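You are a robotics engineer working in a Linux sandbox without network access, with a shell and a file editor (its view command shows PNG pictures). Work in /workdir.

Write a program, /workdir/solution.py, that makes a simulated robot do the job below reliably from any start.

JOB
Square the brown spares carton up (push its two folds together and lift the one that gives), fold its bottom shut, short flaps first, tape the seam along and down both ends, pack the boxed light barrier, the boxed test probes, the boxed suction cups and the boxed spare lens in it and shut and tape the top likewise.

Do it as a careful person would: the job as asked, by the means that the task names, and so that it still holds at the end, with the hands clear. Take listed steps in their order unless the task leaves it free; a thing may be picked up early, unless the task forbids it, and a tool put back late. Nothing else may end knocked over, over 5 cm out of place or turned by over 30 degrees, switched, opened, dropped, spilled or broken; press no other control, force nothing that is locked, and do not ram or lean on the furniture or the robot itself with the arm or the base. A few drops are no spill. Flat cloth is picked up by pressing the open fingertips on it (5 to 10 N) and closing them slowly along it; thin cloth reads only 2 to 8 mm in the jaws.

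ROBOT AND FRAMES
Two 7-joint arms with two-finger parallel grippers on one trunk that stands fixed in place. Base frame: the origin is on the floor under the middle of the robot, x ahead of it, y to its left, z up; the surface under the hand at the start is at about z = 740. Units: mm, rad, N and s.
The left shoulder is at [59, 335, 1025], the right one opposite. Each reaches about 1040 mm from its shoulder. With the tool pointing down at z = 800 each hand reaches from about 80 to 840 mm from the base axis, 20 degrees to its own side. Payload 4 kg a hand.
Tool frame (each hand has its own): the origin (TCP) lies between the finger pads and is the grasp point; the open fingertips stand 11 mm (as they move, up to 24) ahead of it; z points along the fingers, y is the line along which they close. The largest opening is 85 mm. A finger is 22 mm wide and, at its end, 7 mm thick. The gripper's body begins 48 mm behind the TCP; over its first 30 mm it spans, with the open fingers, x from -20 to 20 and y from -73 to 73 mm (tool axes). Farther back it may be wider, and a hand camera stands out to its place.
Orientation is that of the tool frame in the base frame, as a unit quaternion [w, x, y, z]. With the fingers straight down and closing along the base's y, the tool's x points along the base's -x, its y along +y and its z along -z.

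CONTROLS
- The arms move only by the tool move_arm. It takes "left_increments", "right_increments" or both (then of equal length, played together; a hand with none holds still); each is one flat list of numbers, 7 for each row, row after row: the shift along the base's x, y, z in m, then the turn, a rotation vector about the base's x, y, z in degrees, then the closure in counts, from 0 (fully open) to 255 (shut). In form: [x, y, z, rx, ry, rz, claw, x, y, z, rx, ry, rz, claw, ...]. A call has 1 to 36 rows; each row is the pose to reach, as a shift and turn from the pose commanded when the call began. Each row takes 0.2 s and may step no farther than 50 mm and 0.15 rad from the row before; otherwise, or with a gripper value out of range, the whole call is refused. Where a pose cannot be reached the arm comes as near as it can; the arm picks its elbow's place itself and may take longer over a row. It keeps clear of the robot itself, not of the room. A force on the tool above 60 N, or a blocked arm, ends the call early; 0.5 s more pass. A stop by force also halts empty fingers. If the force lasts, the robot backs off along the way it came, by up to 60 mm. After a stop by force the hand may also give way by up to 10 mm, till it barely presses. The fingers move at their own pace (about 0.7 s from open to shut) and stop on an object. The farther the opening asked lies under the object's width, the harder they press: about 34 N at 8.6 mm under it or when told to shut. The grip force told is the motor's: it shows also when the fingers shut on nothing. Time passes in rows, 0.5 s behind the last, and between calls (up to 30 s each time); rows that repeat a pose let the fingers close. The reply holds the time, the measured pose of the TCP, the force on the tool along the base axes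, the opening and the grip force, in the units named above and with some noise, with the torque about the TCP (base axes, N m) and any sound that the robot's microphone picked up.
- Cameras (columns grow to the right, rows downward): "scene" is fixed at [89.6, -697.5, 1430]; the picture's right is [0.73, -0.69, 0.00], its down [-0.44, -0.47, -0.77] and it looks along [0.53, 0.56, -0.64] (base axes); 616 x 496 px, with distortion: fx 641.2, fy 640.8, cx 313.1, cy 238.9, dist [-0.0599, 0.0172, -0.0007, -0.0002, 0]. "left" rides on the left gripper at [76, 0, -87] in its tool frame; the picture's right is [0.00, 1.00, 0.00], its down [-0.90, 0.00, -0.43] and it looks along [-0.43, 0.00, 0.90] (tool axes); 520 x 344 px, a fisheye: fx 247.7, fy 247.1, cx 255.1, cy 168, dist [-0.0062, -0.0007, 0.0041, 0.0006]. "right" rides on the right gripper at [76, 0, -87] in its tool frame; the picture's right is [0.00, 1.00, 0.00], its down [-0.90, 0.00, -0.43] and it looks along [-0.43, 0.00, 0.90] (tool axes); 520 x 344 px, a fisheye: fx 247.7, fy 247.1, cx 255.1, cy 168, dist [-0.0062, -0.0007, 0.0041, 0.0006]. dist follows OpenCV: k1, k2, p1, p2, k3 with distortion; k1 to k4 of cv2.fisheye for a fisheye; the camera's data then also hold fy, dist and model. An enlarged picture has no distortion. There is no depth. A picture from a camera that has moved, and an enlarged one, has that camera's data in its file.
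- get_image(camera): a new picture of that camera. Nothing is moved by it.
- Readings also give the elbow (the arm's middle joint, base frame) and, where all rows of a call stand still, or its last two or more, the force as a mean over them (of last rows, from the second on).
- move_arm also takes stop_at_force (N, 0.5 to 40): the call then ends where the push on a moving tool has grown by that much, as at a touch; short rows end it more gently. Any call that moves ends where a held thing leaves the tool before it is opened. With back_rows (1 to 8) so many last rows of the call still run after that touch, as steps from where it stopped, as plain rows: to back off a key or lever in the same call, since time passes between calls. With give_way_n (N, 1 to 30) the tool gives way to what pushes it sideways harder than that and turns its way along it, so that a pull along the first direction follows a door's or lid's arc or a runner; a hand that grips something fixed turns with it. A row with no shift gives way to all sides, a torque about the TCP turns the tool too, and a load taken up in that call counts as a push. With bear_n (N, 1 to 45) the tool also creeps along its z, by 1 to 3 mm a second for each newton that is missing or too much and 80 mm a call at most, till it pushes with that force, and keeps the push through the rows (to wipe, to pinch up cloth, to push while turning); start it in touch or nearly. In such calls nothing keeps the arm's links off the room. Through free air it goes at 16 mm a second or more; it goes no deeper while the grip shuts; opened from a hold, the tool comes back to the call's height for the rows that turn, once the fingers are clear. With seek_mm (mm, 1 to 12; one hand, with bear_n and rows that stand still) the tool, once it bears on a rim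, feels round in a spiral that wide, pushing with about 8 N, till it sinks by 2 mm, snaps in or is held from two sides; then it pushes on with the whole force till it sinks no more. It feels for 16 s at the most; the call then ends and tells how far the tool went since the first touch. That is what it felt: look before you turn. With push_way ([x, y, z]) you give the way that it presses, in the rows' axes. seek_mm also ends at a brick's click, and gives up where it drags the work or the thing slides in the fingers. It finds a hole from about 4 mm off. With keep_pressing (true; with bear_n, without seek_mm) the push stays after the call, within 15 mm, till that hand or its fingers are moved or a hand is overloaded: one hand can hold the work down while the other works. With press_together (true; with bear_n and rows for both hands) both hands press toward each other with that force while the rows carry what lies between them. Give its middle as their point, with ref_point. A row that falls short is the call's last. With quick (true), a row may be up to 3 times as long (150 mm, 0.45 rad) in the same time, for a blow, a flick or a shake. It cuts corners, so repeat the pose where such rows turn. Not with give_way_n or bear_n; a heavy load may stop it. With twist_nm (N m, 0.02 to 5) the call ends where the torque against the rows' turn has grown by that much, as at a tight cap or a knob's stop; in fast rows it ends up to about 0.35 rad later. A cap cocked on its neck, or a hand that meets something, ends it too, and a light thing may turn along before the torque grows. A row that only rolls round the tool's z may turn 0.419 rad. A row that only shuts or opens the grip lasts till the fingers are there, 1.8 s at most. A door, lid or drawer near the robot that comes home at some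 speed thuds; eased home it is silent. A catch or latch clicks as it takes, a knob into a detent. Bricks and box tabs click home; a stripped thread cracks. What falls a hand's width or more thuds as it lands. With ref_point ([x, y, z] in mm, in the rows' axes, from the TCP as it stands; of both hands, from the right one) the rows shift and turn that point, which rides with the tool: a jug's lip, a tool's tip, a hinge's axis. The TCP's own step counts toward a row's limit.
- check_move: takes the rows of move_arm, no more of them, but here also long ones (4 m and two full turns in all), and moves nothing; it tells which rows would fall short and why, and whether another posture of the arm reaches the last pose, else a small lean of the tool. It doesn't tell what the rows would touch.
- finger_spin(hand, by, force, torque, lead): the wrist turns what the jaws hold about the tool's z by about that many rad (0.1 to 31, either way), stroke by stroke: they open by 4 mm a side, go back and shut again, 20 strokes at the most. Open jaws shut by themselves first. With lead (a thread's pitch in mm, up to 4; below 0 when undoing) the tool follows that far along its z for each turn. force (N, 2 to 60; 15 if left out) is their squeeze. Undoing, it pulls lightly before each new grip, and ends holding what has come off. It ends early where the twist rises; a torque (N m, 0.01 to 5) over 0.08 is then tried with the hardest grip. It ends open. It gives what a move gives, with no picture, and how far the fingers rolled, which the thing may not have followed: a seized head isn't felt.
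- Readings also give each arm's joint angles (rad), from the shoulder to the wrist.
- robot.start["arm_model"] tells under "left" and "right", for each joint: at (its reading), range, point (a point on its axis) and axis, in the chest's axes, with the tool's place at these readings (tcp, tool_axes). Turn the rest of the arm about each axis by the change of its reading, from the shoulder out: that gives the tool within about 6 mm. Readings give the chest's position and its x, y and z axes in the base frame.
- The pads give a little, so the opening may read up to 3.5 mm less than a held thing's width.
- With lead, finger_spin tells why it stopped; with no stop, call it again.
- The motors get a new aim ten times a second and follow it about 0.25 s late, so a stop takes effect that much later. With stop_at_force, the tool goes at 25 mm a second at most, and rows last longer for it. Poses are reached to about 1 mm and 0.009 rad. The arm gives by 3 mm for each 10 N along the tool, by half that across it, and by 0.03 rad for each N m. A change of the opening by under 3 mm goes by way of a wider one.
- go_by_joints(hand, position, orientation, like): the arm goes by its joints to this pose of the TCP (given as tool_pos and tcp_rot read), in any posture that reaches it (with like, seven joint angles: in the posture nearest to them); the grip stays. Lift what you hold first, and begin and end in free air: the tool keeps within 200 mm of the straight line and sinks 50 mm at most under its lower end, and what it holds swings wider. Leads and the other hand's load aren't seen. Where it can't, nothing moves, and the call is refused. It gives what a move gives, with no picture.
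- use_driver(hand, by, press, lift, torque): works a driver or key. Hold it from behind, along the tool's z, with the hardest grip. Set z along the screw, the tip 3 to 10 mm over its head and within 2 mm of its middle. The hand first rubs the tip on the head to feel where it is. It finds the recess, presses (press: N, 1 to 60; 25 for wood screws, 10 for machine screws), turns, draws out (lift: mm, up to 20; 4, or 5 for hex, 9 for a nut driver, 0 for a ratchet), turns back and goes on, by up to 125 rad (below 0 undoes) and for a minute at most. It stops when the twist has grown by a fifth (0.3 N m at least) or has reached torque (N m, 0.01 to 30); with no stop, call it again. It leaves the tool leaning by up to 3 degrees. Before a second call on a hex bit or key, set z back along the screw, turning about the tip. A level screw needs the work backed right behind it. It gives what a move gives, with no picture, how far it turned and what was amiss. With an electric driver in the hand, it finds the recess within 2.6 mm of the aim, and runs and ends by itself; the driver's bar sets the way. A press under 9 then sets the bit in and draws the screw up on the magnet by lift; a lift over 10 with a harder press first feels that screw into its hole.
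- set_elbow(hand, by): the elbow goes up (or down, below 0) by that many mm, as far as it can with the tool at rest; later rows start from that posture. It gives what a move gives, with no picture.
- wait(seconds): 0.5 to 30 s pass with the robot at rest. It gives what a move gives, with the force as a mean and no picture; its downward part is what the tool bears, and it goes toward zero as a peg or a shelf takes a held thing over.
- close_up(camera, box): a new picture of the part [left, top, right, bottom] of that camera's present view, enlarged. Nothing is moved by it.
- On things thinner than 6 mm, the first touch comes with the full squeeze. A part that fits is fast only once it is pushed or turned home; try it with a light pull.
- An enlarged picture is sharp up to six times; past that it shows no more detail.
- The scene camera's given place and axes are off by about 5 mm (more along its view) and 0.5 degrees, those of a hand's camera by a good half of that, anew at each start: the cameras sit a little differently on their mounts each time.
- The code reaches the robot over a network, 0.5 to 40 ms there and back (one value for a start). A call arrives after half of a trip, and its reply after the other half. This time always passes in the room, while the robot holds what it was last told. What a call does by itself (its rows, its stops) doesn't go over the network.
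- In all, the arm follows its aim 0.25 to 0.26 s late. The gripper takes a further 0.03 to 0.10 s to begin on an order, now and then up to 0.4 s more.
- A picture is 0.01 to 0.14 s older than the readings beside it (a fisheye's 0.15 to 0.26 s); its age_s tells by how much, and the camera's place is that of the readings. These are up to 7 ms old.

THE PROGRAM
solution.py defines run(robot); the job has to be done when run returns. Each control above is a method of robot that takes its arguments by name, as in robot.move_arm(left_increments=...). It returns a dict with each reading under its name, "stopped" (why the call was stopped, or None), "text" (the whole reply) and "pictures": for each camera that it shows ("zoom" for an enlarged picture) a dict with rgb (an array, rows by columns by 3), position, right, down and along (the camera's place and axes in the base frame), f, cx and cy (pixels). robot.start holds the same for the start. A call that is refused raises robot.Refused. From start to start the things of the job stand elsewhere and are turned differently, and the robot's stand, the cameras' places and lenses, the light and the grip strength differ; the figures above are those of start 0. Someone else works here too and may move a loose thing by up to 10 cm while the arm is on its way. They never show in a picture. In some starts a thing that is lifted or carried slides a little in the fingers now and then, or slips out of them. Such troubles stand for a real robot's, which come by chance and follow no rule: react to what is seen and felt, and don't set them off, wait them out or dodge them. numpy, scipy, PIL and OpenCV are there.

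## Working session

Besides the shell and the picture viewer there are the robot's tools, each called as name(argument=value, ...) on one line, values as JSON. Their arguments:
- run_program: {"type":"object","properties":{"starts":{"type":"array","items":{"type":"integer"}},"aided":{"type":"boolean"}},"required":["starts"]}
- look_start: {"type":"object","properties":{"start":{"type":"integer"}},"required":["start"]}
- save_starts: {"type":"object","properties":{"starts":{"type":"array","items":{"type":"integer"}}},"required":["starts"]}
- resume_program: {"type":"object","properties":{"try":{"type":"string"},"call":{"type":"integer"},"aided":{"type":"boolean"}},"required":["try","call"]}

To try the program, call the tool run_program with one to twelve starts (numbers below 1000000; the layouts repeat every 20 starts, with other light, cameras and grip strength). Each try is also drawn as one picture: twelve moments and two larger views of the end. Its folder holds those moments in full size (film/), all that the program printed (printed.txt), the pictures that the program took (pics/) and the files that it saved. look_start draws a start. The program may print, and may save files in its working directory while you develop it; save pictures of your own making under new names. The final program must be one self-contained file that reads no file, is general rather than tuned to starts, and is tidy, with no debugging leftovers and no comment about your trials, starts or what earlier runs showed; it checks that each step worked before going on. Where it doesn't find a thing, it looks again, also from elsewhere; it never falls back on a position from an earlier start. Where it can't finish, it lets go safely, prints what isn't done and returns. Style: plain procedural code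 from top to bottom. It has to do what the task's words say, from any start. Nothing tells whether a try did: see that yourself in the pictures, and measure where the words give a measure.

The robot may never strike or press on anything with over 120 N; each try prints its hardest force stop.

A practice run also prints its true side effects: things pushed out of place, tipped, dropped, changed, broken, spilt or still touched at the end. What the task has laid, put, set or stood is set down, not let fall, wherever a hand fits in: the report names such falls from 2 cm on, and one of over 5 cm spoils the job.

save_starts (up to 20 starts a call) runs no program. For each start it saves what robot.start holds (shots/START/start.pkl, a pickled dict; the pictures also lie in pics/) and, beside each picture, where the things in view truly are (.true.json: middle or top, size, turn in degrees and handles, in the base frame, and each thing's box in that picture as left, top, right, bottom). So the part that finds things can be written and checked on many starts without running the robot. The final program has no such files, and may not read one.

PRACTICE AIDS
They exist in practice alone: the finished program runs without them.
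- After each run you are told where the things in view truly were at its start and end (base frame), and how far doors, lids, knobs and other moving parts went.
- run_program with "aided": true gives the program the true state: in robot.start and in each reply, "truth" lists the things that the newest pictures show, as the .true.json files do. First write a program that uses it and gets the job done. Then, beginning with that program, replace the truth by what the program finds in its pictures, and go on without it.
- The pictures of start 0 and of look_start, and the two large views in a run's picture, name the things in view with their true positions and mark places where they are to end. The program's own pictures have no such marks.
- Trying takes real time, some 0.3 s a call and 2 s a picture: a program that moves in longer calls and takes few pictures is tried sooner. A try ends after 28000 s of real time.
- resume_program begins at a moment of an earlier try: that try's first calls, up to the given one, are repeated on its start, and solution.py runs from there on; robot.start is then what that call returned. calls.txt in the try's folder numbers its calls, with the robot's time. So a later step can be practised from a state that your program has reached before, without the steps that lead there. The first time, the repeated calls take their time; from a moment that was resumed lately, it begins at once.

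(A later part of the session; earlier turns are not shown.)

```bash
cd /workdir; sed -n 1,440p prog/c_steps.py
```

```text
# ---------------------------------------------------------------- the bench and the plan

bench = SimpleNamespace()

UPSIDE_DOWN, UPRIGHT, ON_SIDE = 121.5, 54.0, 73.0


def new_box(name, colour, size, along, lean, offset):
    """A box, its place along the carton's seam and how it is held."""
    box = SimpleNamespace(name="boxed " + name, colour=colour, size=size, form=(), pose=BASE,
                          along=along, lean=lean, offset=offset, fallen=False)
    box.shape = lambda: [block(*box.size)]
    return box


def footprint(thing):
    return filled([placed(thing.pose, part) for part in thing.shape(*thing.form)])


def list_things():
    bench.boxes = [new_box("light barrier", "blue", (90, 46, 32), -47, 25, 14),
                   new_box("test probes", "yellow", (70, 42, 26), 42, 0, -12),
                   new_box("suction cups", "green", (80, 40, 34), -47, 25, 14),
                   new_box("spare lens", "white", (66, 48, 40), 42, 0, -12)]
    bench.gun = SimpleNamespace(name="tape gun", colour="red", shape=tape_gun, form=(), pose=BASE)
    bench.carton = SimpleNamespace(name="carton", colour="brown", shape=flat_carton, form=(), pose=BASE)
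    bench.held = {}


def find_things():
    views = [view_of(hand, rig.reply["pictures"][hand]) for hand in HANDS]
    move(**{hand: at(z=1130 - spot(rig.aim[hand])[2]) @ rig.aim[hand] for hand in HANDS})
    views += survey(HANDS)
    free = grown(grown(np.max([from_above(view, ["table"], TABLE)[0] for view in views], axis=0) > 0.5, -2), 2)
    _, labels, stats, _ = cv2.connectedComponentsWithStats(free)
    free = labels == 1 + stats[1:, cv2.CC_STAT_AREA].argmax()
    bench.region = filled([map_points(free)])
    for thing in (bench.gun, bench.carton, *bench.boxes):
        seek(views, thing)
        dev_fit(thing, SimpleNamespace(pose=thing.pose, form=(), quality=9), None)  #dev
    calibrate("right", bench.gun)
    movable = filled([placed(bench.gun.pose, part) for part in GUN_OUTLINE])
    for thing in (bench.carton, *bench.boxes):
        movable |= footprint(thing)
    bench.free = grown(grown(free | (grown(movable, 6) & bench.region), 2), -2)
    calibrate("left", min(bench.boxes, key=lambda box: apart(box.pose, at(430, 150, TABLE))))
    park("left")
    look_at_flat()
    plan_places()


def look_at_flat():
    """Finds the flat carton, its frame turned so that the printed wall, over the fold that gives, is on the right."""
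    carton = bench.carton
    set_opening("right", 85)
    view = locate("right", carton, lambda pose: eye(spot(pose), 380 + 140 * abs(sin(heading(pose))), X))
    left, right = [share_of(view, "print", block(60, 110, 10, y=y), carton.pose) for y in (70, -70)]
    log('   print', round(left, 3), round(right, 3))  #dev
    carton.pose = carton.pose @ turn(Z, 180 * (left > right))


def plan_places():
    """Chooses where the carton is turned flat, squared up, tipped and taped, clear of the gun and of what stands behind."""
    gun_side = spot(bench.gun.pose)[1] + 69
    square_y, work_y = max(gun_side + 295, -190), max(gun_side + 200, -190)
    taken = map_points(bench.free == 0)
    behind = taken[(taken[:, 0] > 560) & (taken[:, 1] > square_y - 240) & (taken[:, 1] < square_y + 100)]
    bench.depth = behind[:, 0].min()
    bench.turning = at(min(bench.depth - 225, 470), max(gun_side + 225, square_y - 70), TABLE)
    bench.squaring = at(min(bench.depth - 140, 470), square_y - 70, TABLE)
    bench.tipping = at(482, work_y, TABLE)
    bench.taping = at(450, work_y, TABLE) @ turn(Z, 10)
    log('   plan', bench.depth, *[spot(p)[:2] for p in (bench.turning, bench.squaring, bench.taping)])  #dev


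def slides():
    """The poses through which the flat carton is slid to the place where it is squared up."""
    yaw = heading(bench.carton.pose)
    if abs(yaw) < 25:
        return [bench.carton.pose, bench.squaring]
    return [bench.carton.pose, *[bench.turning @ turn(Z, angle) for angle in sweep(yaw, 0, 45)], bench.squaring]


def work_area():
    """The map of where the carton and the hands come down to the height of the boxes."""
    poses = slides()
    outlines = [np.r_[placed(blend(first, second, share), block(280, 380, 0))]
                for first, second in zip(poses[1:], poses[2:]) for share in (0, 0.25, 0.5, 0.75)]
    outlines += [np.r_[placed(poses[0], block(236, 332, 0)), placed(poses[1], block(280, 380, 0))],
                 placed(bench.squaring, block(280, 440, 0, y=20)), placed(bench.squaring, block(60, 330, 0, y=165)),
                 placed(bench.tipping, block(290, 340, 0)), placed(bench.taping, block(290, 346, 0))]
    return filled(outlines)


# ---------------------------------------------------------------- the boxes

HAND_OUTLINE = np.array([(97, 0, -82), (97, 0, -115), (-53, 0, -82), (-53, 0, -122), (0, 73, -60), (0, -73, -60),
                         (77, 48, -140), (77, -48, -140), (-40, 0, -160)])


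def box_grasp(box):
    """The left tool's pose in a box's frame; the camera is toward the frame's -x."""
    return at(box.offset, 0, box.size[2] + 3) @ aimed((-sin(box.lean), 0, -cos(box.lean)), -X)


def handier_end(box, pose):
    """Of a box's two like frames, the one from which the left hand takes it more easily."""
    def trouble(pose):
        tool = pose @ box_grasp(box)
        outline = placed(tool, HAND_OUTLINE)
        in_carton = (np.abs(placed(np.linalg.inv(bench.carton.pose), outline))[:, :2] < (88, 118)).all(axis=1).any()
        effort = max(strain("left", at(z=lift) @ tool) for lift in (0, 50))
        return (2 * effort + 3 * (effort > 1) + 2 * (outline[:, 0].max() > bench.depth + 30)
                + 5 * (in_carton and bench.carton.shape is not flat_carton))
    return min((pose, pose @ turn(Z, 180)), key=trouble)


def holds_box(box):
    return abs(opening("left") - box.size[1] + 1) < 4


def find_fallen(box):
    """Finds where a box has landed, and on which of its faces."""
    long, middle, short = sorted(box.size, reverse=True)
    box.size = long, middle, short
    seek(survey(["left"]), box)
    go_to_look(left=eye(spot(box.pose) + 40 * Z, 260, -Y))
    view = snapshot("left")
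    seek([view], box)
    fits = {size: max((fit(view, box.colour, lambda: [block(*size)], box.pose @ turn(Z, yaw)) for yaw in (0, 45, 90, 135)),
                      key=lambda found: found.score)
            for size in ((long, middle, short), (long, short, middle), (middle, short, long))}
    log('   fallen', {size: (round(found.score), round(found.quality, 2)) for size, found in fits.items()})  #dev
    box.size = max(fits, key=lambda size: fits[size].score)
    box.pose, box.fallen = fits[box.size].pose, False


def take_box(box):
    """Picks a box up with the left hand."""
    for _ in range(4):
        set_opening("left", 85)
        if box.fallen:
            find_fallen(box)
        locate("left", box, lambda pose: at(z=95) @ handier_end(box, pose) @ box_grasp(box))
        grasp = min((pose @ box_grasp(box) for pose in (box.pose, box.pose @ turn(Z, 180))),
                    key=lambda tool: np.linalg.norm(rotation_between(rig.aim["left"], tool)))
        box.pose = grasp @ np.linalg.inv(box_grasp(box))
        set_opening("left", box.size[1] + 18)
        move(at(z=32) @ grasp, step=25)
        move(grasp, step=5, touch=6)
        if apart(rig.aim["left"], grasp) < 7:
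            grip("left", box.size[1] - 10)
            state('gripped')  #dev
            if holds_box(box):
                bench.held["left"] = box
                move(at(z=50) @ grasp, step=17)
                state('lifted')  #dev
                if holds_box(box):
                    return
                del bench.held["left"]
            box.fallen = True
        set_opening("left", box.size[1] + 18)
        move([rig.aim["left"]] * 2 + [at(z=95) @ grasp], step=25)
    raise Failure(f"the {box.name} can't be picked up")


def release_box(box):
    grip("left", box.size[1] + 9)
    del bench.held["left"]


def free_place(box, avoided):
    """The nearest place on the table with room for a box and the fingers round it."""
    taken = (bench.free == 0) | (avoided > 0)
    for other in bench.boxes:
        if other is not box:
            taken |= footprint(other) > 0
    room = cv2.distanceTransform(np.uint8(~taken), cv2.DIST_L2, 5)[~taken] * CELL
    points = map_points(~taken)
    cost = np.linalg.norm(points - spot(box.pose)[:2], axis=1) + 30 * np.maximum(box.size[0] / 2 + 22 - room, 0)
    for index in cost.argsort():
        for yaw in (0, 20, -20, 40, -40):
            place = at(*points[index], TABLE) @ turn(Z, heading(box.pose) + yaw)
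            if all(strain("left", at(z=lift) @ place @ box_grasp(box)) < 0.97 for lift in (0, 50)):
                log('   room', room[index], points[index], yaw)  #dev
                return place
    raise Failure(f"there is no room for the {box.name}")


def put_box_down(box, place):
    goal = place @ box_grasp(box)
    move([within_reach("left", at(z=90) @ pose) for pose in (box.pose @ box_grasp(box), goal)] + [at(z=20) @ goal], step=35)
    move(at(z=-6) @ goal, step=5, touch=4)
    box.fallen, box.pose = not holds_box(box), place
    release_box(box)
    move([at(z=40) @ goal, within_reach("left", at(z=95) @ goal)], step=[15, 45])
    state('put down')  #dev


def clear_work_area():
    area = work_area()
    for box in bench.boxes * 2:
        if box.fallen:
            find_fallen(box)
        if (grown(footprint(box), 1) & area).any():
            park("right")
            take_box(box)
            put_box_down(box, free_place(box, area))
    dev_map(area)  #dev


# ---------------------------------------------------------------- squaring the carton up

def slide(start, goal):
    """Presses on the flat carton with both hands and slides it from one pose to another."""
    between = at(*spot(start)) @ turn(Z, -wrapped(heading(goal) - heading(start)) / 2)
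    pads = {"left": at(0, 95, 7) @ aimed((0, -sin(30), -cos(30)), -Y) @ at(11, 0, -20),
            "right": at(0, -95, 10) @ aimed(-Z, X) @ at(z=-20)}
    for hand in HANDS:
        set_opening(hand, 50)
    above = {hand: at(z=25) @ between @ pad for hand, pad in pads.items()}
    if all(apart(rig.aim[hand], above[hand]) < 100 for hand in HANDS):
        move(**above, step=30)
    else:
        fly(**above)
    paths = {}
    for hand, pad in pads.items():
        path = [blend(start, goal, share) @ np.linalg.inv(start) @ between @ pad for share in sweep(0, 1, 0.1)]
        paths[hand] = path + [at(z=27) @ path[-1]]
    move(**paths, step=[7] + [22] * 10 + [9])


def bring_carton():
    for _ in range(4):
        clear_work_area()
        if spot(rig.aim["left"])[1] < 200:
            park("left")
        planned = bench.carton.pose
        look_at_flat()
        if apart(bench.carton.pose, bench.squaring) < 12 and abs(heading(bench.carton.pose)) < 4:
            return
        if apart(bench.carton.pose, planned) < 10:
            poses = slides()
            for start, goal in zip(poses, poses[1:]):
                slide(start, goal)
            bench.carton.pose = bench.squaring
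    raise Failure("the flat carton does not slide")


def left_on_fold(angle, squeeze):
    """The left fingers' sides against the left fold, leaning away as the carton rises to an angle."""
    lean = np.clip(0.68 * (angle - 45), 5, 34)
    return (at(0, 100 - squeeze + min(angle / 30, 3), 2 + 11 * sin(lean)) @ turn(X, -lean)
            @ at(0, 11, 20) @ aimed(-Z, Y))


def rising_fold(angle, radius=140.0):
    return np.array([0, -100 - radius * cos(angle), 3 + radius * sin(angle)])


def right_on_fold(angle, squeeze):
    """The right fingers' sides against the rising fold; toward the end one finger comes over the roof."""
    depth = np.interp(angle, [0, 45], [7, 10])
    tip = rising_fold(angle) + (-27.5, squeeze - min(angle / 20, 3), -depth)
    return (at(*tip) @ turn(Z, np.interp(angle, [70, 95], [0, 45]))
            @ turn(X, -np.interp(angle, [25, 45], [8, 0]))
            @ turn(Y, -np.interp(angle, [45, 70], [0, 24])) @ aimed(-Z, -Y) @ at(11, -27.5, -20))


def open_carton(flat, squeeze):
    """Pushes the folds together, lifts the right one and bends the carton past square so that it stays."""
    def both_on_folds(stages):
        move([left_on_fold(*stage) for stage in stages], [right_on_fold(*stage) for stage in stages], floor)

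    floor = flat @ at(0, 70, 0)
    left, right = left_on_fold(2.4, -15), right_on_fold(2.4, -15)
    for hand in HANDS:
        set_opening(hand, 47)
    fly(floor @ at(z=130) @ left, floor @ at(z=130) @ right)
    move([at(z=15) @ left, left], [at(z=15) @ right, right], floor, step=[45, 8])

    stages = [(2.4, reach) for reach in (*np.linspace(-8, squeeze, 7), squeeze, squeeze, squeeze)]
    angles = np.r_[sweep(2.4, 6, 0.9)[1:], sweep(6, 12, 1.5)[1:], sweep(12, 45, 3)[1:]]
    stages += zip(angles, np.interp(angles, [6, 12, 25, 45], [squeeze, 14, 5, 1.5]))
    both_on_folds(stages)
    state('45')  #dev
    loosen(*HANDS)
    if (force("left") - force("right")) @ flat[:3, 1] / 2 > 13:
        both_on_folds([(angle, -3) for angle in (25, 12, 2.4)] + [(2.4, -15)])
        return False
    both_on_folds([(angle, np.interp(angle, [45, 92], [1.5, 0])) for angle in sweep(45, 95, 3)[1:]])
    state('95')  #dev

    left, right = left_on_fold(95, 0), right_on_fold(95, 0)
    stages = [(95, 5), (95, 11), (95, 17)] + [(95, 19)] * 3
    stages += [(angle, np.interp(angle, [110, 134], [19, 14])) for angle in sweep(95, 134, 4.5)]
    stages += [(angle, np.interp(angle, [80, 100, 134], [5, 10, 14])) for angle in sweep(134, 80, 6)]
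    path = [at(*(rising_fold(angle) - rising_fold(95) - depth * Z)) @ right for angle, depth in stages]
    path += [at(0, -15, 15) @ path[-1], at(0, -90, 150) @ path[-1]]
    away = [left] * 4 + [at(0, 25, 20) @ left] + [at(0, 25 + 25 * k, 20 + 34 * k) @ left for k in range(1, 6)]
    loosen(*HANDS)
    move(away, path, floor)
    return True


def square_up():
    carton = bench.carton
    for squeeze in (27, 29, 29):
        bring_carton()
        if open_carton(carton.pose, squeeze):
            break
    else:
        raise Failure("the carton does not open")
    carton.pose, carton.shape, carton.form = carton.pose @ at(0, 54, 0), lying_carton, (77,)
    set_opening("left", 85)
    locate("left", carton, lambda pose: pose @ eye((0, 0, 70), 390, Y, (0, -sin(30), -cos(30))))
    if not 55 < carton.form[0] < 110:
        raise Failure("the carton does not stay open")
    lying = carton.pose @ at(z=3 + 70 * sin(carton.form[0]))
    tipped, standing = [place @ at(z=UPSIDE_DOWN) for place in (bench.tipping, bench.taping)]
    reach_for_ends(lying)
    carry(lying, tipped, (12, 0, 12), tip=90)
    carry(tipped, standing, (0, 0, 10), skew=6)
    leave_ends(standing)
    carton.pose = bench.taping


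# ---------------------------------------------------------------- turning the carton over

def on_end_walls(poses, tilt, gap, skew=0.0):
    """Both hands' paths with the fingertips a gap away from the short walls.

    tilt turns the hands about the seam's direction; skew turns each with its wall about the vertical.
    """
    return [[pose @ turn(Y, tilt) @ at(0, side * (103 + gap), 0) @ turn(Z, skew)
             @ aimed((0, -side, -1), side * Y) @ at(11, 0, -20) for pose in poses] for side in (1, -1)]


def reach_for_ends(carton):
    """Brings the hands to both ends of the carton, with the elbows where the wrists can tip it."""
    fly(*[path[0] for path in on_end_walls([at(z=1030 - spot(carton)[2]) @ carton], 0, 50)])
    for hand, swing in zip(HANDS, (-18, -3)):
        travel(hand, rig.aim[hand], swing)
        set_opening(hand, 41)
    move(*on_end_walls([at(z=35) @ carton], 0, 35))


def leave_ends(carton):
    move(*on_end_walls([at(z=50) @ carton, at(z=1050 - spot(carton)[2]) @ carton], 0, 45))


def carry(carton, goal, grasp, tip=0, skew=0.0):
    """Takes the carton between the hands and sets it down elsewhere, tipped away from the robot.

    carton and goal are upright frames in its middle before and after; grasp is the point
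    between the hands, in the first of them.
    """
    def hands(poses, gap, skew=0.0):
        return on_end_walls([pose @ at(*grasp) for pose in poses], -tip / 2, gap, skew)

    def check_squeeze():
        if (force("left") - force("right")) @ carton[:3, 1] / 2 < 5:
            raise Failure("the carton is not between the hands")

    for hand in HANDS:
        set_opening(hand, 41)
    move(*[near + shut for near, shut in zip(hands([carton], 22), hands([carton], -10))], step=[45, 5])
    state('squeezed')  #dev
    check_squeeze()
    height = 900 if tip else spot(carton)[2] + 10
    lifted, over = [at(z=height - spot(pose)[2]) @ pose for pose in (carton, goal)]
    path = [lifted] + [blend(lifted, over, share) @ turn(Y, tip * share) for share in sweep(0, 1, 1 / 12 if tip else 0.2)[1:]]
    steps = [20] + [45] * (len(path) - 1) + [20, 5]
    path += [at(z=lift) @ goal @ turn(Y, tip) for lift in (8, -2)]
    loosen(*HANDS)
    move(*hands(path, -10, skew), step=steps)
    state('down')  #dev
    check_squeeze()
    loosen(*HANDS)
    move(*hands(path[-1:], 22, skew), step=6)


def look_down_on_carton(height):
    """Finds the standing carton, whose top is at a height over the table, with the right hand's camera."""
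    carton = bench.carton
    carton.shape, carton.form = standing_carton(height), (90,)
    set_opening("right", 85)
    return locate("right", carton, lambda pose: pose @ eye(height * Z, 235, X))


def turn_over():
    carton = bench.carton
    look_down_on_carton(UPSIDE_DOWN + LID)
    upside_down, on_side, upright = [bench.tipping @ at(z=middle) for middle in (UPSIDE_DOWN, ON_SIDE, UPRIGHT)]
    reach_for_ends(carton.pose @ at(z=UPSIDE_DOWN))
    carry(carton.pose @ at(z=UPSIDE_DOWN), upside_down, (0, 0, 0))
    carry(upside_down, on_side, (-20, 0, 0), tip=90)
    leave_ends(on_side)
    reach_for_ends(on_side)
    carry(on_side, upright, (-26, 0, 15), tip=90)
    carry(upright, bench.taping @ at(z=UPRIGHT), (0, 0, 26))
    leave_ends(bench.taping @ at(z=UPRIGHT))
    carton.pose = bench.taping


# ---------------------------------------------------------------- packing

def look_into_carton():
    carton = bench.carton
    carton.shape, carton.form = standing_carton(UPRIGHT + 121), (90,)
    set_opening("left", 85)
    return locate("left", carton, lambda pose: pose @ eye((UPRIGHT + 121) * Z, 280, -Y, (0, -0.05, -1)))


def place_in_carton(box):
    """The boxes go into two stacks on the seam."""
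    below = bench.boxes[:bench.boxes.index(box)]
    floor = 7.5 + sum(other.size[2] for other in below if other.along == box.along)
    return bench.carton.pose @ at(0, box.along, floor) @ turn(Z, 90)


def lower_into_carton(box):
    """Sets the held box down on its place in the carton; if it meets something on the way, it is lifted out again."""
    goal = place_in_carton(box) @ box_grasp(box)
    inward = at(*bench.carton.pose[:3, 1] * (16 if box.lean else 0))
    entry = at(z=TABLE + UPRIGHT + 140 - spot(place_in_carton(box))[2]) @ inward @ goal
    fly(entry)
    state('entry', 'left')  #dev
    if not holds_box(box):
        return
    move([at(z=30) @ inward @ goal, at(z=14) @ goal, at(z=-8) @ goal], step=5, touch=4)
    short = spot(rig.aim["left"])[2] - spot(goal)[2]
    log('   short', round(short, 1))  #dev
    state('set', 'left')  #dev
    if short < 12:
        release_box(box)
    move([at(z=25) @ rig.aim["left"], at(z=20) @ entry], step=[8, 20])
```

```bash
cd /workdir; sed -n 440,860p prog/c_steps.py; cat prog/z_dev.py
```

```text
def pack_box(box):
    for _ in range(5):
        if "left" not in bench.held:
            take_box(box)
        lower_into_carton(box)
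        if "left" in bench.held and holds_box(box):
            park("left")
            look_down_on_carton(UPRIGHT + 121)
            park("right")
            continue
        bench.held.pop("left", None)
        view = look_into_carton()
        seen = share_of(view, box.colour, block(*box.size), place_in_carton(box))
        log('   share', seen, share_of(view, box.colour, block(130, 190, 40), bench.carton.pose))  #dev
        state('packed')  #dev
        if seen > 0.5 or share_of(view, box.colour, block(130, 190, 40), bench.carton.pose) > 0.05:
            return
        box.fallen = True
    raise Failure(f"the {box.name} does not go in")


def pack():
    park("right")
    look_into_carton()
    for box in bench.boxes:
        pack_box(box)
    park("left")


# ---------------------------------------------------------------- folding the flaps

LID = 53.5


def short_flap(side, angle):
    """A frame on a short flap's hinge: z along the flap, y toward the robot's left while it stands."""
    return at(0, side * 100, 46.5) @ turn(X, side * angle)


def long_flap(side, angle):
    """A frame on the hinge of the far (side 1) or near (side -1) long flap: z along the flap."""
    return at(side * 70, 0, 50.5) @ turn(Y, -side * angle)


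def from_left(tilt):
    return aimed((0, -sin(tilt), -cos(tilt)), Y)


def left_on_short(angle, gap=0.0):
    edge = 11 * np.clip((angle + 5) / 20, 0, 1)
    radius = min(53, 40 / max(sin(angle), 0.1))
    return at(*placed(short_flap(1, angle), (-12, 3 + gap, radius))) @ from_left(70) @ at(-edge, 0, -19)


def right_on_short(angle, gap=0.0):
    """The open right hand astride the right short flap, its outer finger on the flap."""
    return at(*placed(short_flap(-1, angle), (-12, -3 - gap, 53))) @ aimed(-Z, X) @ at(0, -42.5, -11)


def left_pinching(angle, gap=0.0):
    return long_flap(1, angle) @ at(1.5, 92, 54) @ aimed((0, -1, -0.15), -Z) @ at(z=-gap)


def right_on_long(angle, gap=0.0):
    radius = np.interp(angle, [0, 100], [60, 42])
    return (at(*placed(long_flap(-1, angle), (-3 - gap, -25, radius))) @ aimed(-Z, X)
            @ at(-11 * np.clip((90 - angle) / 20, -1, 1), 0, -11))


def left_on_long(angle, gap=0.0):
    """The half-open left hand with its far finger on the far flap; it ends astride the seam."""
    radius = np.interp(angle, [20, 97], [58, 42])
    return at(*placed(long_flap(1, angle), (3 + gap, 75, radius)) - 28 * X) @ from_left(55) @ at(-11, 0, -20)


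def fold_short_flaps(carton):
    """Folds both short flaps and leaves the right hand holding them down."""
    set_opening("left", 60)
    set_opening("right", 85)
    left, right = left_on_short(0, 25), right_on_short(0, 20)
    fly(carton @ at(0, 30, 110) @ left, carton @ at(z=70) @ right)
    stages = [(angle, min(angle, 49)) for angle in sweep(0, 95, 7)]
    stages += [(95, angle) for angle in sweep(49, 97, 7)[1:]]
    move([left] + [left_on_short(angle) for angle, _ in stages],
         [right] + [right_on_short(angle) for _, angle in stages], carton, step=[30] + [9] * len(stages))
    state('shorts')  #dev
    expect(l=85, r=85)  #dev
    set_opening("left", 64)
    move([at(0, 10, 25) @ left_on_short(95), at(0, 70, 45) @ left_on_short(95)], frame=carton, step=[10, 30])


def fold_long_flaps(carton):
    """Folds the long flaps over the held short ones, and leaves the left hand holding them down."""
    set_opening("left", 50)
    move([left_pinching(0, 70), left_pinching(0, 30), left_pinching(0)], frame=carton, step=[45, 30, 10])
    grip("left", 0)
    state('pinched')  #dev
    move([left_pinching(angle) for angle in sweep(0, 52, 6)[1:]], frame=carton)
    state('52')  #dev
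    expect(b=45)  #dev

    near = right_on_long(0, 20)
    path = [np.linalg.inv(carton) @ at(z=95) @ rig.aim["right"], at(z=40) @ near, near]
    path += [right_on_long(angle) for angle in sweep(0, 100, 6)]
    move(right=path, frame=carton, step=[25, 45, 45] + [8] * (len(path) - 3))
    state('near')  #dev

    move([left_pinching(angle) for angle in (46, 40, 34)], frame=carton)
    grip("left", 28)
    move(left_pinching(32, 60), frame=carton, step=12)
    set_opening("left", 55)
    path = [at(z=50) @ left_pinching(32, 60), at(z=30) @ left_on_long(20, 20), left_on_long(20, 20)]
    path += [left_on_long(angle) for angle in sweep(20, 97, 6)] + [at(z=-7) @ left_on_long(97)]
    move(path, frame=carton, step=[45] * 3 + [8] * (len(path) - 3))
    state('shut')  #dev
    move(right=[at(z=30) @ right_on_long(100), at(0, -60, 170) @ right_on_long(100)], frame=carton, step=[10, 45])
    state('held')  #dev
    expect(b=80, f=80)  #dev


def shut(middle):
    """Folds the flaps of the upper end, with the carton's middle at a height over the table."""
    carton = bench.carton
    dev.end = 'b' if middle > 100 else 't'  #dev
    look_down_on_carton(middle + 121)
    fold_short_flaps(carton.pose @ at(z=middle))
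    carton.shape, carton.form = half_shut_carton(middle), ()
    move(carton.pose @ eye((0, 0, middle + 10), 380, Y, (0, -1, -1)))
    if not refit(snapshot("left"), carton):
        raise Failure("the short flaps are not down")
    fold_long_flaps(carton.pose @ at(z=middle))
    carton.shape, carton.form = standing_carton(middle + LID), (90,)
    move(right=carton.pose @ eye((0, -30, middle + LID), 260, X))
    if not refit(snapshot("right"), carton):
        raise Failure("the long flaps are not down")


# ---------------------------------------------------------------- taping

# The gun's frame: x from the handle to the roller, y to the blade's side, z up as it lies.
ROLLER = np.array([141.5, -50.5, 29])
GUN_GRASP = at(-55, -17, 31) @ aimed((sin(42), 0, -cos(42)), -X)
GUN_TAPE = [(x, y, 29) for x, y in ((141, -50), (120, -48), (100, -46), (80, -44), (35, -44), (10, -38))]
GUN_OUTLINE = [block(140, 26, 0, -85, -17), block(112, 112, 0, 35, 10), block(80, 80, 0, 115, -25)]


def holds_gun():
    return 17 < opening("right") < 27


def look_at_gun():
    set_opening("right", 85)
    locate("right", bench.gun, lambda pose: pose @ eye((-35, 0, 50), 240, -Y))


def handy_place(pose):
    """The nearest free place for the gun at which the right arm can take it without folding up."""
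    hand = [block(70, 40, 0, -175, -17), block(50, 130, 0, -95, -17)]
    changes = sorted(np.mgrid[0:150:10, 0:-50:-10, 0:35:5].reshape(3, -1).T, key=lambda change: abs(change) @ (1, 1, 3))
    for x, y, yaw in changes:
        place = at(x, y) @ pose @ at(35, 10) @ turn(Z, yaw) @ at(-35, -10)
        if (np.linalg.norm(from_shoulder("right", place @ GUN_GRASP)) > 272
                and bench.free[filled([placed(place, part) for part in GUN_OUTLINE + hand]) > 0].all()):
            log('   handy', x, y, yaw)  #dev
            return place
    raise Failure("there is no room to take the tape gun")


def drag_gun(goal):
    """Takes the gun's handle from above and slides the gun to a pose."""
    grasp = at(-60, -17, 31) @ aimed(-Z, X)
    start = bench.gun.pose
    set_opening("right", 52)
    fly(right=at(z=70) @ start @ grasp)
    move(right=[at(z=25) @ start @ grasp, start @ grasp], step=[25, 10])
    grip("right", 0)
    if holds_gun():
        move(right=[at(z=1) @ pose @ grasp for pose in (start, goal)], step=12, swing=0.05)
        bench.gun.pose = goal
    grip("right", 52)
    move(right=at(z=70) @ rig.aim["right"], step=25)
    state('dragged')  #dev


def take_gun():
    gun = bench.gun
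    park("right")
    look_at_gun()
    bench.gun_home = gun.pose
    for _ in range(4):
        if np.linalg.norm(from_shoulder("right", gun.pose @ GUN_GRASP)) < 260:
            drag_gun(handy_place(gun.pose))
        else:
            grasp = gun.pose @ GUN_GRASP
            set_opening("right", 52)
            travel("right", at(z=130) @ grasp)
            move(right=[at(z=25) @ grasp, grasp], step=[45, 10])
            grip("right", 0)
            if holds_gun():
                bench.held["right"], gun.grasp = gun, GUN_GRASP
                move(right=[at(z=40) @ grasp, at(z=250) @ grasp], step=[10, 45])
                state('gun up', 'right'); joints()  #dev
                return
            grip("right", 52)
        look_at_gun()
    raise Failure("the tape gun can't be picked up")


def return_gun():
    gun = bench.gun
    grasp = gun.pose @ gun.grasp
    travel("right", at(z=250) @ grasp)
    move(right=at(z=25) @ grasp, step=30)
    move(right=at(z=-8) @ grasp, step=5, touch=5)
    grip("right", 52)
    del bench.held["right"]
    move(right=[at(z=40) @ rig.aim["right"], at(z=130) @ rig.aim["right"]], step=[15, 45])
    state('gun back'); joints()  #dev
    for _ in range(3):
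        look_at_gun()
        if apart(gun.pose, bench.gun_home) < 20 and abs(wrapped(heading(gun.pose) - heading(bench.gun_home))) < 10:
            return
        drag_gun(bench.gun_home)


def rolling(along, height, lean, facing=0.0, push=0.0):
    """The tool's pose with the roller's axle at a place in the seam's plane.

    lean is the handle's angle and facing that of the carton's face, both from the vertical toward
    the right. The hand goes as much farther as the gun gives when it pushes on that face.
    """
    give = push * np.array([0.45 * cos(facing - lean), -1.35 * sin(facing - lean), 0])
    return at(0, along, height) @ turn(X, lean) @ rotated(np.c_[-Z, -Y, -X]) @ at(*give - ROLLER) @ bench.gun.grasp


def on_top(along, lean, push=8):
    return rolling(along, LID + 12, lean, 0, push)


def on_wall(side, height, lean, push=6):
    return rolling(side * 115, height, lean, -side * 90, push)


def round_edge(side, slope, lean, push=5):
    return rolling(side * (99 + 16 * sin(slope)), LID - 4 + 16 * cos(slope), lean, -side * slope, push)


def roll(carton, poses, **options):
    """Moves the gun while the left hand holds the carton."""
    loosen("left")
    move(np.linalg.inv(carton) @ rig.aim["left"] @ at(z=1), poses, carton, **options)


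def check_gun(carton):
    """Holds the gun up before the left camera and finds how far it has tipped in the fingers."""
    move(right=rolling(-190, 105, 42), frame=carton)
    view = snapshot("left")

    def match(grasp):
        gun = measured("right") @ np.linalg.inv(grasp)
        return tape_contrast(view, placed(gun, GUN_TAPE), gun[:3, 2]).mean()

    grasp = max((GUN_GRASP @ turn(Y, angle) for angle in sweep(-20, 20, 0.5)), key=match)
    log('   gun tipped %.1f match %.2f' % (np.degrees(rotation_between(grasp, GUN_GRASP))[1], match(grasp))); dev_gun()  #dev
    if not holds_gun():
        raise Failure("the tape gun has slipped out")
    if match(grasp) > 0.25:
        bench.gun.grasp = grasp


def tape_runs():
    """Whether the tape was heard to unwind since the last question, and has not torn since."""
    sounds, rig.sounds = [sound for sound in rig.sounds if sound in ("rip", "snap")], []
    dev.heard = 0  #dev
    return sounds[-1:] == ["rip"]


def start_tape(carton, weight):
    """Sticks the tape on the right wall and rolls up it and over the edge to the middle of the seam.

    Returns the carton's frame as it was felt on the way, or None if the tape did not hold.
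    """
    roll(carton, [rolling(-135, -10, 42)] + [on_wall(-1, -5, 42)] * 3, step=[45, 5, 5, 5])
    carton = press("right", carton[:3, 1], 7, 0.8, weight) @ carton
    tape_runs()
    roll(carton, on_wall(-1, 32, 42), step=5)
    state('start')  #dev
    if not tape_runs():
        return None
    path = [round_edge(-1, slope, slope * 0.6 - 12) for slope in sweep(90, 0, 7.5)]
    roll(carton, path + [on_top(-78, -12)] * 3, step=6)
    state('corner')  #dev
    carton = press("right", -Z, 8, 0.5, weight) @ carton
    tape_runs()
    roll(carton, on_top(15, -10), step=9)
    state('middle')  #dev
    return carton if tape_runs() else None


def steadying(lift):
    """The left hand behind the gun, reaching over the carton from its far side."""
    return at(40, -15, LID + lift) @ turn(Z, -40) @ from_left(55) @ at(-11, 0, -20)


def change_hold(carton, felt):
    """The left hand lets the gun pass and takes hold behind it, with its elbow out of the right arm's way."""
    raise_elbow("right")
    joints('middle')  #dev
    hold = np.linalg.inv(carton) @ rig.aim["left"]
    loosen("left")
    move([at(z=33) @ hold, at(40, 70, 53) @ hold, at(110, 145) @ steadying(60)], frame=carton, step=[8, 30, 45])
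    set_opening("left", 56)
    travel("left", rig.aim["left"], 55)
    move(right=on_top(80, -30), frame=felt, step=9)
    state('alone')  #dev
    move([steadying(25), steadying(0), at(y=8) @ steadying(-21)], frame=carton, step=[45, 7, 7])
    raise_elbow("right")
    state('steady'); joints()  #dev


def tape_last_wall(carton, weight):
    """Rolls over the last edge and down the left wall, and tears the tape off there."""
    path = [round_edge(1, slope, -30 - slope / 4) for slope in sweep(0, 90, 10)]
    roll(carton, path + [on_wall(1, 35, -53)] * 3, step=5)
    state('edge')  #dev
    for height in (12, -4, -10):
        carton = press("right", -carton[:3, 1], 6, 0.9, weight) @ carton
        roll(carton, [on_wall(1, height, -53)] * 2, step=5)
        state('last wall')  #dev
    roll(carton, [rolling(150, -5, -50), rolling(175, 50, -25), rolling(175, 140, -20)], step=[9, 20, 20])
    state('torn')  #dev


def run_tape(carton):
    """Runs one strip up the right end, along the seam and down the left end, while the left hand holds the flaps."""
    travel("right", carton @ rolling(-190, 105, 42), 8)
    move(at(z=-6) @ rig.aim["left"])
    for _ in range(4):
        check_gun(carton)
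        weight = force("right")
        felt = start_tape(carton, weight)
        if felt is not None:
            break
        move(right=at(*-25 * carton[:3, 1] + 25 * Z) @ rig.aim["right"], step=10)
    else:
        raise Failure("the tape does not stick")
    log('   felt', spot(felt) - spot(carton), weight)  #dev
    change_hold(carton, felt)
    tape_last_wall(felt, weight)
    loosen("left")
    move([steadying(25), at(110, 245) @ steadying(200)], frame=carton, step=[8, 45])
    state('free', 'scene')  #dev
    move(right=rolling(-190, 130, 40), frame=carton)
    raise_elbow("right")
    joints('raised')  #dev


def is_taped(middle):
    """Looks at the carton from above and from both ends: the strip has to show all along the seam and down each end."""
    views = [look_down_on_carton(middle + LID)]
    carton = bench.carton.pose @ at(z=middle)
    on_ends = []
    for hand in ("right", "left"):
        side = side_of(hand)
        set_opening(hand, 85)
        go_to_look(**{hand: carton @ eye((0, side * 103, 30), 240, side * Y, (0, -side, -1))})
        views.append(snapshot(hand))
        end = placed(carton, [(0, side * 103, LID - depth) for depth in (14, 24, 34)])
        on_ends.append(tape_contrast(views[-1], end, carton[:3, 0]))
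        log('   tape', hand, (tape_contrast(views[-1], placed(carton, [(0, side * 103, LID - depth) for depth in range(10, 90, 5)]), carton[:3, 0]) * 100).round().astype(int))  #dev
        park(hand)
    seam = placed(carton, [(0, along, LID) for along in range(-80, 90, 16)])
    on_seam = np.max([tape_contrast(view, seam, carton[:3, 0]) for view in views], axis=0)
    log('   tape top', (on_seam * 100).round().astype(int))  #dev
    return min(on_seam.min(), np.min(on_ends)) > 0.12


def tape(middle):
    """Tapes the upper seam, whose flaps the left hand holds; a strip that falls short gets a second one over it."""
    for attempt in range(3):
        carton = bench.carton.pose @ at(z=middle)
        if attempt:
            set_opening("left", 55)
            fly(carton @ at(z=30) @ left_on_long(97))
            move(at(z=-7) @ left_on_long(97), frame=carton, step=8)
        take_gun()
        run_tape(carton)
        return_gun()
        park(*HANDS)
        if is_taped(middle):
            return
        log('   NOT TAPED')  #dev
    raise Failure("the strip falls short")


# ---------------------------------------------------------------- the job

def run(robot):
    connect(robot)
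    list_things()
    steps = [("find the things", find_things),
             ("square the carton up", square_up),
             ("fold the bottom shut", lambda: shut(UPSIDE_DOWN)),
             ("tape the bottom", lambda: tape(UPSIDE_DOWN)),
             ("turn the carton over", turn_over),
             ("pack the boxes", pack),
             ("fold the top shut", lambda: shut(UPRIGHT)),
             ("tape the top", lambda: tape(UPRIGHT))]
    for index, (name, step) in enumerate(steps):
        try:
            log('STEP', name)  #dev
            step()
        except (Failure, robot.Refused) as trouble:
            state('FAILED', 'scene'); joints(str(trouble)[:200])  #dev
            print(f"Stopped: {trouble}. Not done: {', '.join(name for name, _ in steps[index:])}.")
            return
    park(*HANDS)
    print("The carton is packed, shut and taped.")


import os, pickle, glob, builtins, time
from PIL import Image
np.set_printoptions(precision=1, suppress=True, linewidth=220)
_log = open('log.txt', 'w'); _calls = open('calls.pkl', 'wb')
dev = SimpleNamespace(n=0, truth={}, fresh=[], pics=True, heard=0, end='b', fits=[], npic=2)
def log(*a): builtins.print(*a, file=_log, flush=True)
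class Counted:
    def __init__(s, r): s.r = r; s.Refused = r.Refused; s.start = r.start
    def __getattr__(s, k):
        def f(**kw):
            dev.n += 1
            before = bench_state()
            r = getattr(s.r, k)(**kw)
            pickle.dump((dev.n, k, kw, {a: b for a, b in r.items() if a not in ('pictures',)}, before), _calls); _calls.flush()
            if r.get('truth') and k == 'get_image':
                dev.fresh = r['truth']; dev.truth.update({t['name']: t for t in r['truth']})
            return r
        return f
def ab(n): return ''.join(w[0] for w in n[20:].replace(' flap', '').split())
def state(tag, cam=None):
    s = ''
    if cam: rig.robot.get_image(camera=cam)
    if dev.aided and tag in dev.tags:
        if cam != 'scene': rig.robot.get_image(camera='scene')
        c = dev.truth.get('brown spares carton') or {}
        s = '%s %s %s %s' % ([int(v) for v in c.get('centre', [])], c.get('yaw'), c.get('tilt'), ' '.join(sorted('%s=%.0f' % (ab(t['name']), t['now']) for t in dev.fresh if 'now' in t and 'carton' in t['name'] and abs(t['now']) > 2 and ab(t['name']) not in ('bw', 'rw'))))
    else: dev.fresh = []
    snd = rig.sounds[dev.heard:]; dev.heard = len(rig.sounds)
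    log('%-9s t%.0f #%d' % (tag, rig.reply['clock'], dev.n), s, 'F', force('left'), force('right'), 'w %.0f %.0f' % (opening('left'), opening('right')), {k: snd.count(k) for k in set(snd)} or '')
dev.tags = ('45', '95', 'shorts', '52', 'held', 'free', 'FAILED')
def joints(tag=''):
    log('   q', tag, *[np.degrees(rig.reply[h + '_joint angles']).round().astype(int) for h in HANDS])
def expect(**least):
    for t in dev.fresh:
        k = ab(t['name'])
        if 'now' in t and k[1:] == dev.end and t['now'] < least.get(k[0], -99): log('   UNEXPECTED', k, t['now'])
def dev_fit(thing, found, view):
    s = ''; t = dev.truth.get({'tape gun': 'red tape gun', 'carton': 'brown spares carton'}.get(thing.name, thing.name))
    if t and view is not None and not any(f['name'] == t['name'] for f in dev.fresh): t = None
    if t:
        c, yaw, per = np.array(t['centre'][:2]), t['yaw'], 90
        if thing.name == 'carton':
            th = dev.truth.get('brown spares carton left wall', {'now': 90})['now']; P = found.pose
            yaw = heading(P) + wrapped(yaw - heading(P), 90); M = at(*c, 0) @ turn(Z, yaw)
            if t['tilt'] < 45: cands = [placed(M, (0, s_ * 70 * cos(th), 0))[:2] for s_ in (1, -1)]
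            else: cands = [placed(M, (s_ * 71.5, -70 * cos(th), 0))[:2] for s_ in (1, -1)]
            c = min(cands, key=lambda p: np.linalg.norm(p - spot(P)[:2])); s = ' th %.0f' % th
        s = 'err %s %.1f' % (spot(found.pose)[:2] - c, wrapped(heading(found.pose) - yaw, per)) + s
    log('   fit t%.0f %s' % (rig.reply['clock'], thing.name[-9:]), spot(found.pose)[:2].round(), '%.1f' % heading(found.pose), np.array(found.form) if len(found.form) else '', 'q%.2f' % found.quality, s)
    if view is not None:
        dev.fits.append(dict(name=thing.name, given=list(view.picture['position']), position=view.position, parts=thing.shape(*found.form), pose=found.pose, guess=thing.pose, q=found.quality, colour=thing.colour))
        pickle.dump(dev.fits, open('fits.pkl', 'wb'))
def dev_map(area):
    o = np.zeros(area.shape + (3,), np.uint8); o[bench.free > 0] = 0, 110, 120; o[area > 0] += np.uint8([90, 0, 0])
    for t in (*bench.boxes, bench.gun): o[footprint(t) > 0] = dict(blue=(0, 0, 255), yellow=(255, 255, 0), green=(0, 255, 0), white=(255, 255, 255), red=(255, 0, 0))[t.colour]
    Image.fromarray(o.transpose(1, 0, 2)[::-1, ::-1]).save('map.png')
def variant(n):
    import fcntl
    with open('/workdir/variant.cnt', 'r+') as f:
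        fcntl.flock(f, fcntl.LOCK_EX); k = int(f.read() or 0); f.seek(0); f.write(str(k + 1)); f.truncate()
    log('VARIANT', k % n); return k % n
def dev_travel(hand, angles):
    off = np.degrees(np.array(rig.reply[hand + '_joint angles']) - angles)
    if np.abs(off).max() > 20: joints('OFF LIKE %s %s' % (hand, off.round()))
def dev_gun():
    g = [t for t in dev.fresh if t['name'] == 'red tape gun']
    if g:
        G = measured('right') @ np.linalg.inv(GUN_GRASP); c = placed(np.linalg.inv(G), g[0]['centre'])
        log('   gun truly', c, 'by tilt %.1f by yaw %.1f' % ((g[0]['tilt'] - np.degrees(np.arccos(G[2, 2]))) / cos(42), wrapped(heading(G) - g[0]['yaw']) / sin(42)))
_run = run
def run(robot):
    dev.aided = bool(robot.start.get('truth')); dev.truth = {t['name']: t for t in robot.start.get('truth') or []}
    _run(Counted(robot))
def load_calls(p):
    o = []; f = open(p + '/calls.pkl', 'rb')
    try:
        while 1: o.append(pickle.load(f))
    except EOFError: return o
def pose_in(r, h):
    w, x, y, z = r[h + '_tcp_rot']; return at(*r[h + '_tool_pos']) @ rotated(Rotation.from_quat([x, y, z, w]).as_matrix())
def aims_of(C):
    aim, claw, out = {}, {}, {}
    for n, k, kw, r, *rest in C:
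        if rest: aim = dict(rest[0]['aim']); claw = dict(rest[0]['claw'])
        if k == 'move_arm':
            stop = r['stopped'] or ''.join(l for l in r['text'].splitlines() if 'out of reach' in l)
            for h in HANDS:
                inc = kw.get(h + '_increments')
                if inc:
                    R = np.reshape(inc, (-1, 7)); row = R[(int(stop.split('row ')[1].split()[0].strip(':,')) if 'row ' in stop else len(R)) - 1]; claw[h] = int(row[6])
                    if h in aim: aim[h] = at(*spot(aim[h]) + row[:3] * 1000) @ rotated(Rotation.from_rotvec(np.radians(row[3:6])).as_matrix() @ aim[h][:3, :3])
                if h not in aim or r['stopped'] or h + ' hand out of reach' in stop: aim[h] = pose_in(r, h)
        elif k == 'go_by_joints':
            w, x, y, z = kw['orientation']; aim[kw['hand']] = at(*kw['position']) @ rotated(Rotation.from_quat([x, y, z, w]).as_matrix())
        out[n] = dict(aim), dict(claw)
    return out
def bench_state():
    b = {k: v for k, v in vars(bench).items() if k not in ('boxes', 'gun', 'carton', 'held', 'free', 'region')}
    things = [*getattr(bench, 'boxes', []), *[getattr(bench, k) for k in ('gun', 'carton') if hasattr(bench, k)]]
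    if hasattr(bench, 'free') and not os.path.exists('maps.pkl'): pickle.dump((bench.free, bench.region), open('maps.pkl', 'wb'))
    return dict(aim=dict(rig.aim), claw=dict(rig.claw), err=dict(rig.camera_error), bench=b, things={t.name: {k: v for k, v in vars(t).items() if k != 'shape'} for t in things}, held={h: t.name for h, t in getattr(bench, 'held', {}).items()})
def restore(robot, run, call):
    """the program's state as it was just before call + 1"""
    p = '/workdir/runs/' + run; C = load_calls(p); dev.aided = bool(robot.start.get('truth'))
    connect(Counted(robot)); dev.n = call; list_things()
    nxt = [c for c in C if c[0] == call + 1][0]
    if len(nxt) > 4:
        s = nxt[4]; rig.aim.update(s['aim']); rig.camera_error.update(s['err']); vars(bench).update(s['bench'])
        rig.claw.update(aims_of(C)[call][1]); bench.free, bench.region = pickle.load(open(p + '/maps.pkl', 'rb'))
        for t in (*bench.boxes, bench.gun, bench.carton):
            vars(t).update(s['things'][t.name]); bench.held.update({h: t for h, name in s['held'].items() if name == t.name})
    else:
        a, c = aims_of(C)[call]; rig.aim.update(a); rig.claw.update(c)
```

```bash
cd /workdir; cat sum.sh res.sh mk.sh qs.py pic.py; ls runs/059_start48 runs/059_start48/film
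```

```text
#!/bin/bash
# usage: [R=run] [S=start] [T=tail] [G=grep] sum.sh : logs without the routine lines
cd /workdir; n=${R:+$(printf %03d $R)}; n=${n:-$(ls runs | tail -1 | cut -c1-3)}
for d in $(ls -d runs/${n}_start${S:-*}); do
echo "=== $d $(date +%T) $(tail -1 $d/calls.txt)"
grep -vE "q9.00|as much as was asked|^   (print|room|press|calibrated|touch)|^(pressed|gripped|put down|squeezed|down|pinched|near|shut|alone) |fit .* q(0.[7-9]|1.0)" $d/log.txt | grep -E "${G:-.}" | tail -n ${T:-200} | sed -E 's/ +/ /g; s/\[ /[/g; s/approached as far as the arm can: //; s/\(1 is at the shoulder\)//; s/the commanded pose is now the measured one//; s/([0-9])\.[0-9]([] ])/\1\2/g; s/([0-9])\.([] ])/\1\2/g' | cut -c1-${W:-170}
grep -v "^The carton" $d/printed.txt | tail -n 1 | cut -c1-150
done
#!/bin/bash
# usage: [R=run] [S=start] [T=tail] [G=grep] res.sh [npics cols scale] : logs of a run (default the last)
cd /workdir; n=${R:+$(printf %03d $R)}; n=${n:-$(ls runs | tail -1 | cut -c1-3)}
for d in $(ls -d runs/${n}_start${S:-*}); do
echo "=== $d $(date +%T) $(tail -1 $d/calls.txt)"; cat $d/log.txt 2>/dev/null | grep -E "${G:-.}" | tail -n ${T:-200} | sed -E 's/ +/ /g; s/\[ /[/g' | cut -c1-${W:-200}; tail -n 1 $d/printed.txt | cut -c1-300
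done
[ -n "$1" ] && ./mont.py v/a.png ${2:-3} ${3:-0.8} $(ls $d/pics/*.png | tail -$1)
true
#!/bin/bash
# usage: mk.sh file...   -> concatenates prog/ files into solution.py
cd /workdir/prog; cat "$@" > ../solution.py; python3 -m py_compile ../solution.py
# usage: qs.py rundir hand first last : joints call by call
import sys
exec(open('/workdir/kin.py').read()); src=open('/workdir/prog/z_dev.py').read(); exec(src[src.index('def load_calls'):src.index('def bench_state')])
h=sys.argv[2]
for n,k,kw,r,*_ in load_calls(sys.argv[1]):
    if int(sys.argv[3])<=n<=int(sys.argv[4]) and (h+'_increments' in kw or kw.get('hand')==h):
        rig.reply=r; T=measured(h); w=from_shoulder(h,T)
        print(n,k[:6],spot(T).round(),'z',T[:3,2].round(2),np.degrees(r[h+'_joint angles']).round().astype(int),'sw %.0f'%elbow_swing(h),'wrist',w.round(),'F',np.round(r[h+'_wrist_force']),'w%.0f'%opening(h),(r['stopped'] or '')[:60])
# usage: pic.py run:call ... -> prints the files of the pictures taken by these calls
import sys,glob,re
exec(open('/workdir/tp.py').read().split("exec(")[0])
def load(p):
    o=[]; f=open(p,'rb')
    try:
        while 1: o.append(pickle.load(f))
    except EOFError: return o
def pic(run,call):
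    d=glob.glob('/workdir/runs/'+run)[0]; C=[c for c in load(d+'/calls.pkl') if c[1] in('get_image','close_up')]; P=[p for p in sorted(glob.glob(d+'/pics/*.png')) if '/000_' not in p]
    P=P[-len(C):]; return P[[c[0] for c in C].index(int(call))]
if __name__=='__main__':
    for a in sys.argv[1:]: print(pic(*a.split(':')))
runs/059_start48:
calls.pkl
calls.txt
film
film.png
fits.pkl
log.txt
map.png
maps.pkl
pics
printed.txt
solution.py

runs/059_start48/film:
00_0s.png
01_57s.png
02_104s.png
03_149s.png
04_226s.png
05_302s.png
06_373s.png
07_492s.png
08_674s.png
09_773s.png
10_854s.png
11_903s.png
```

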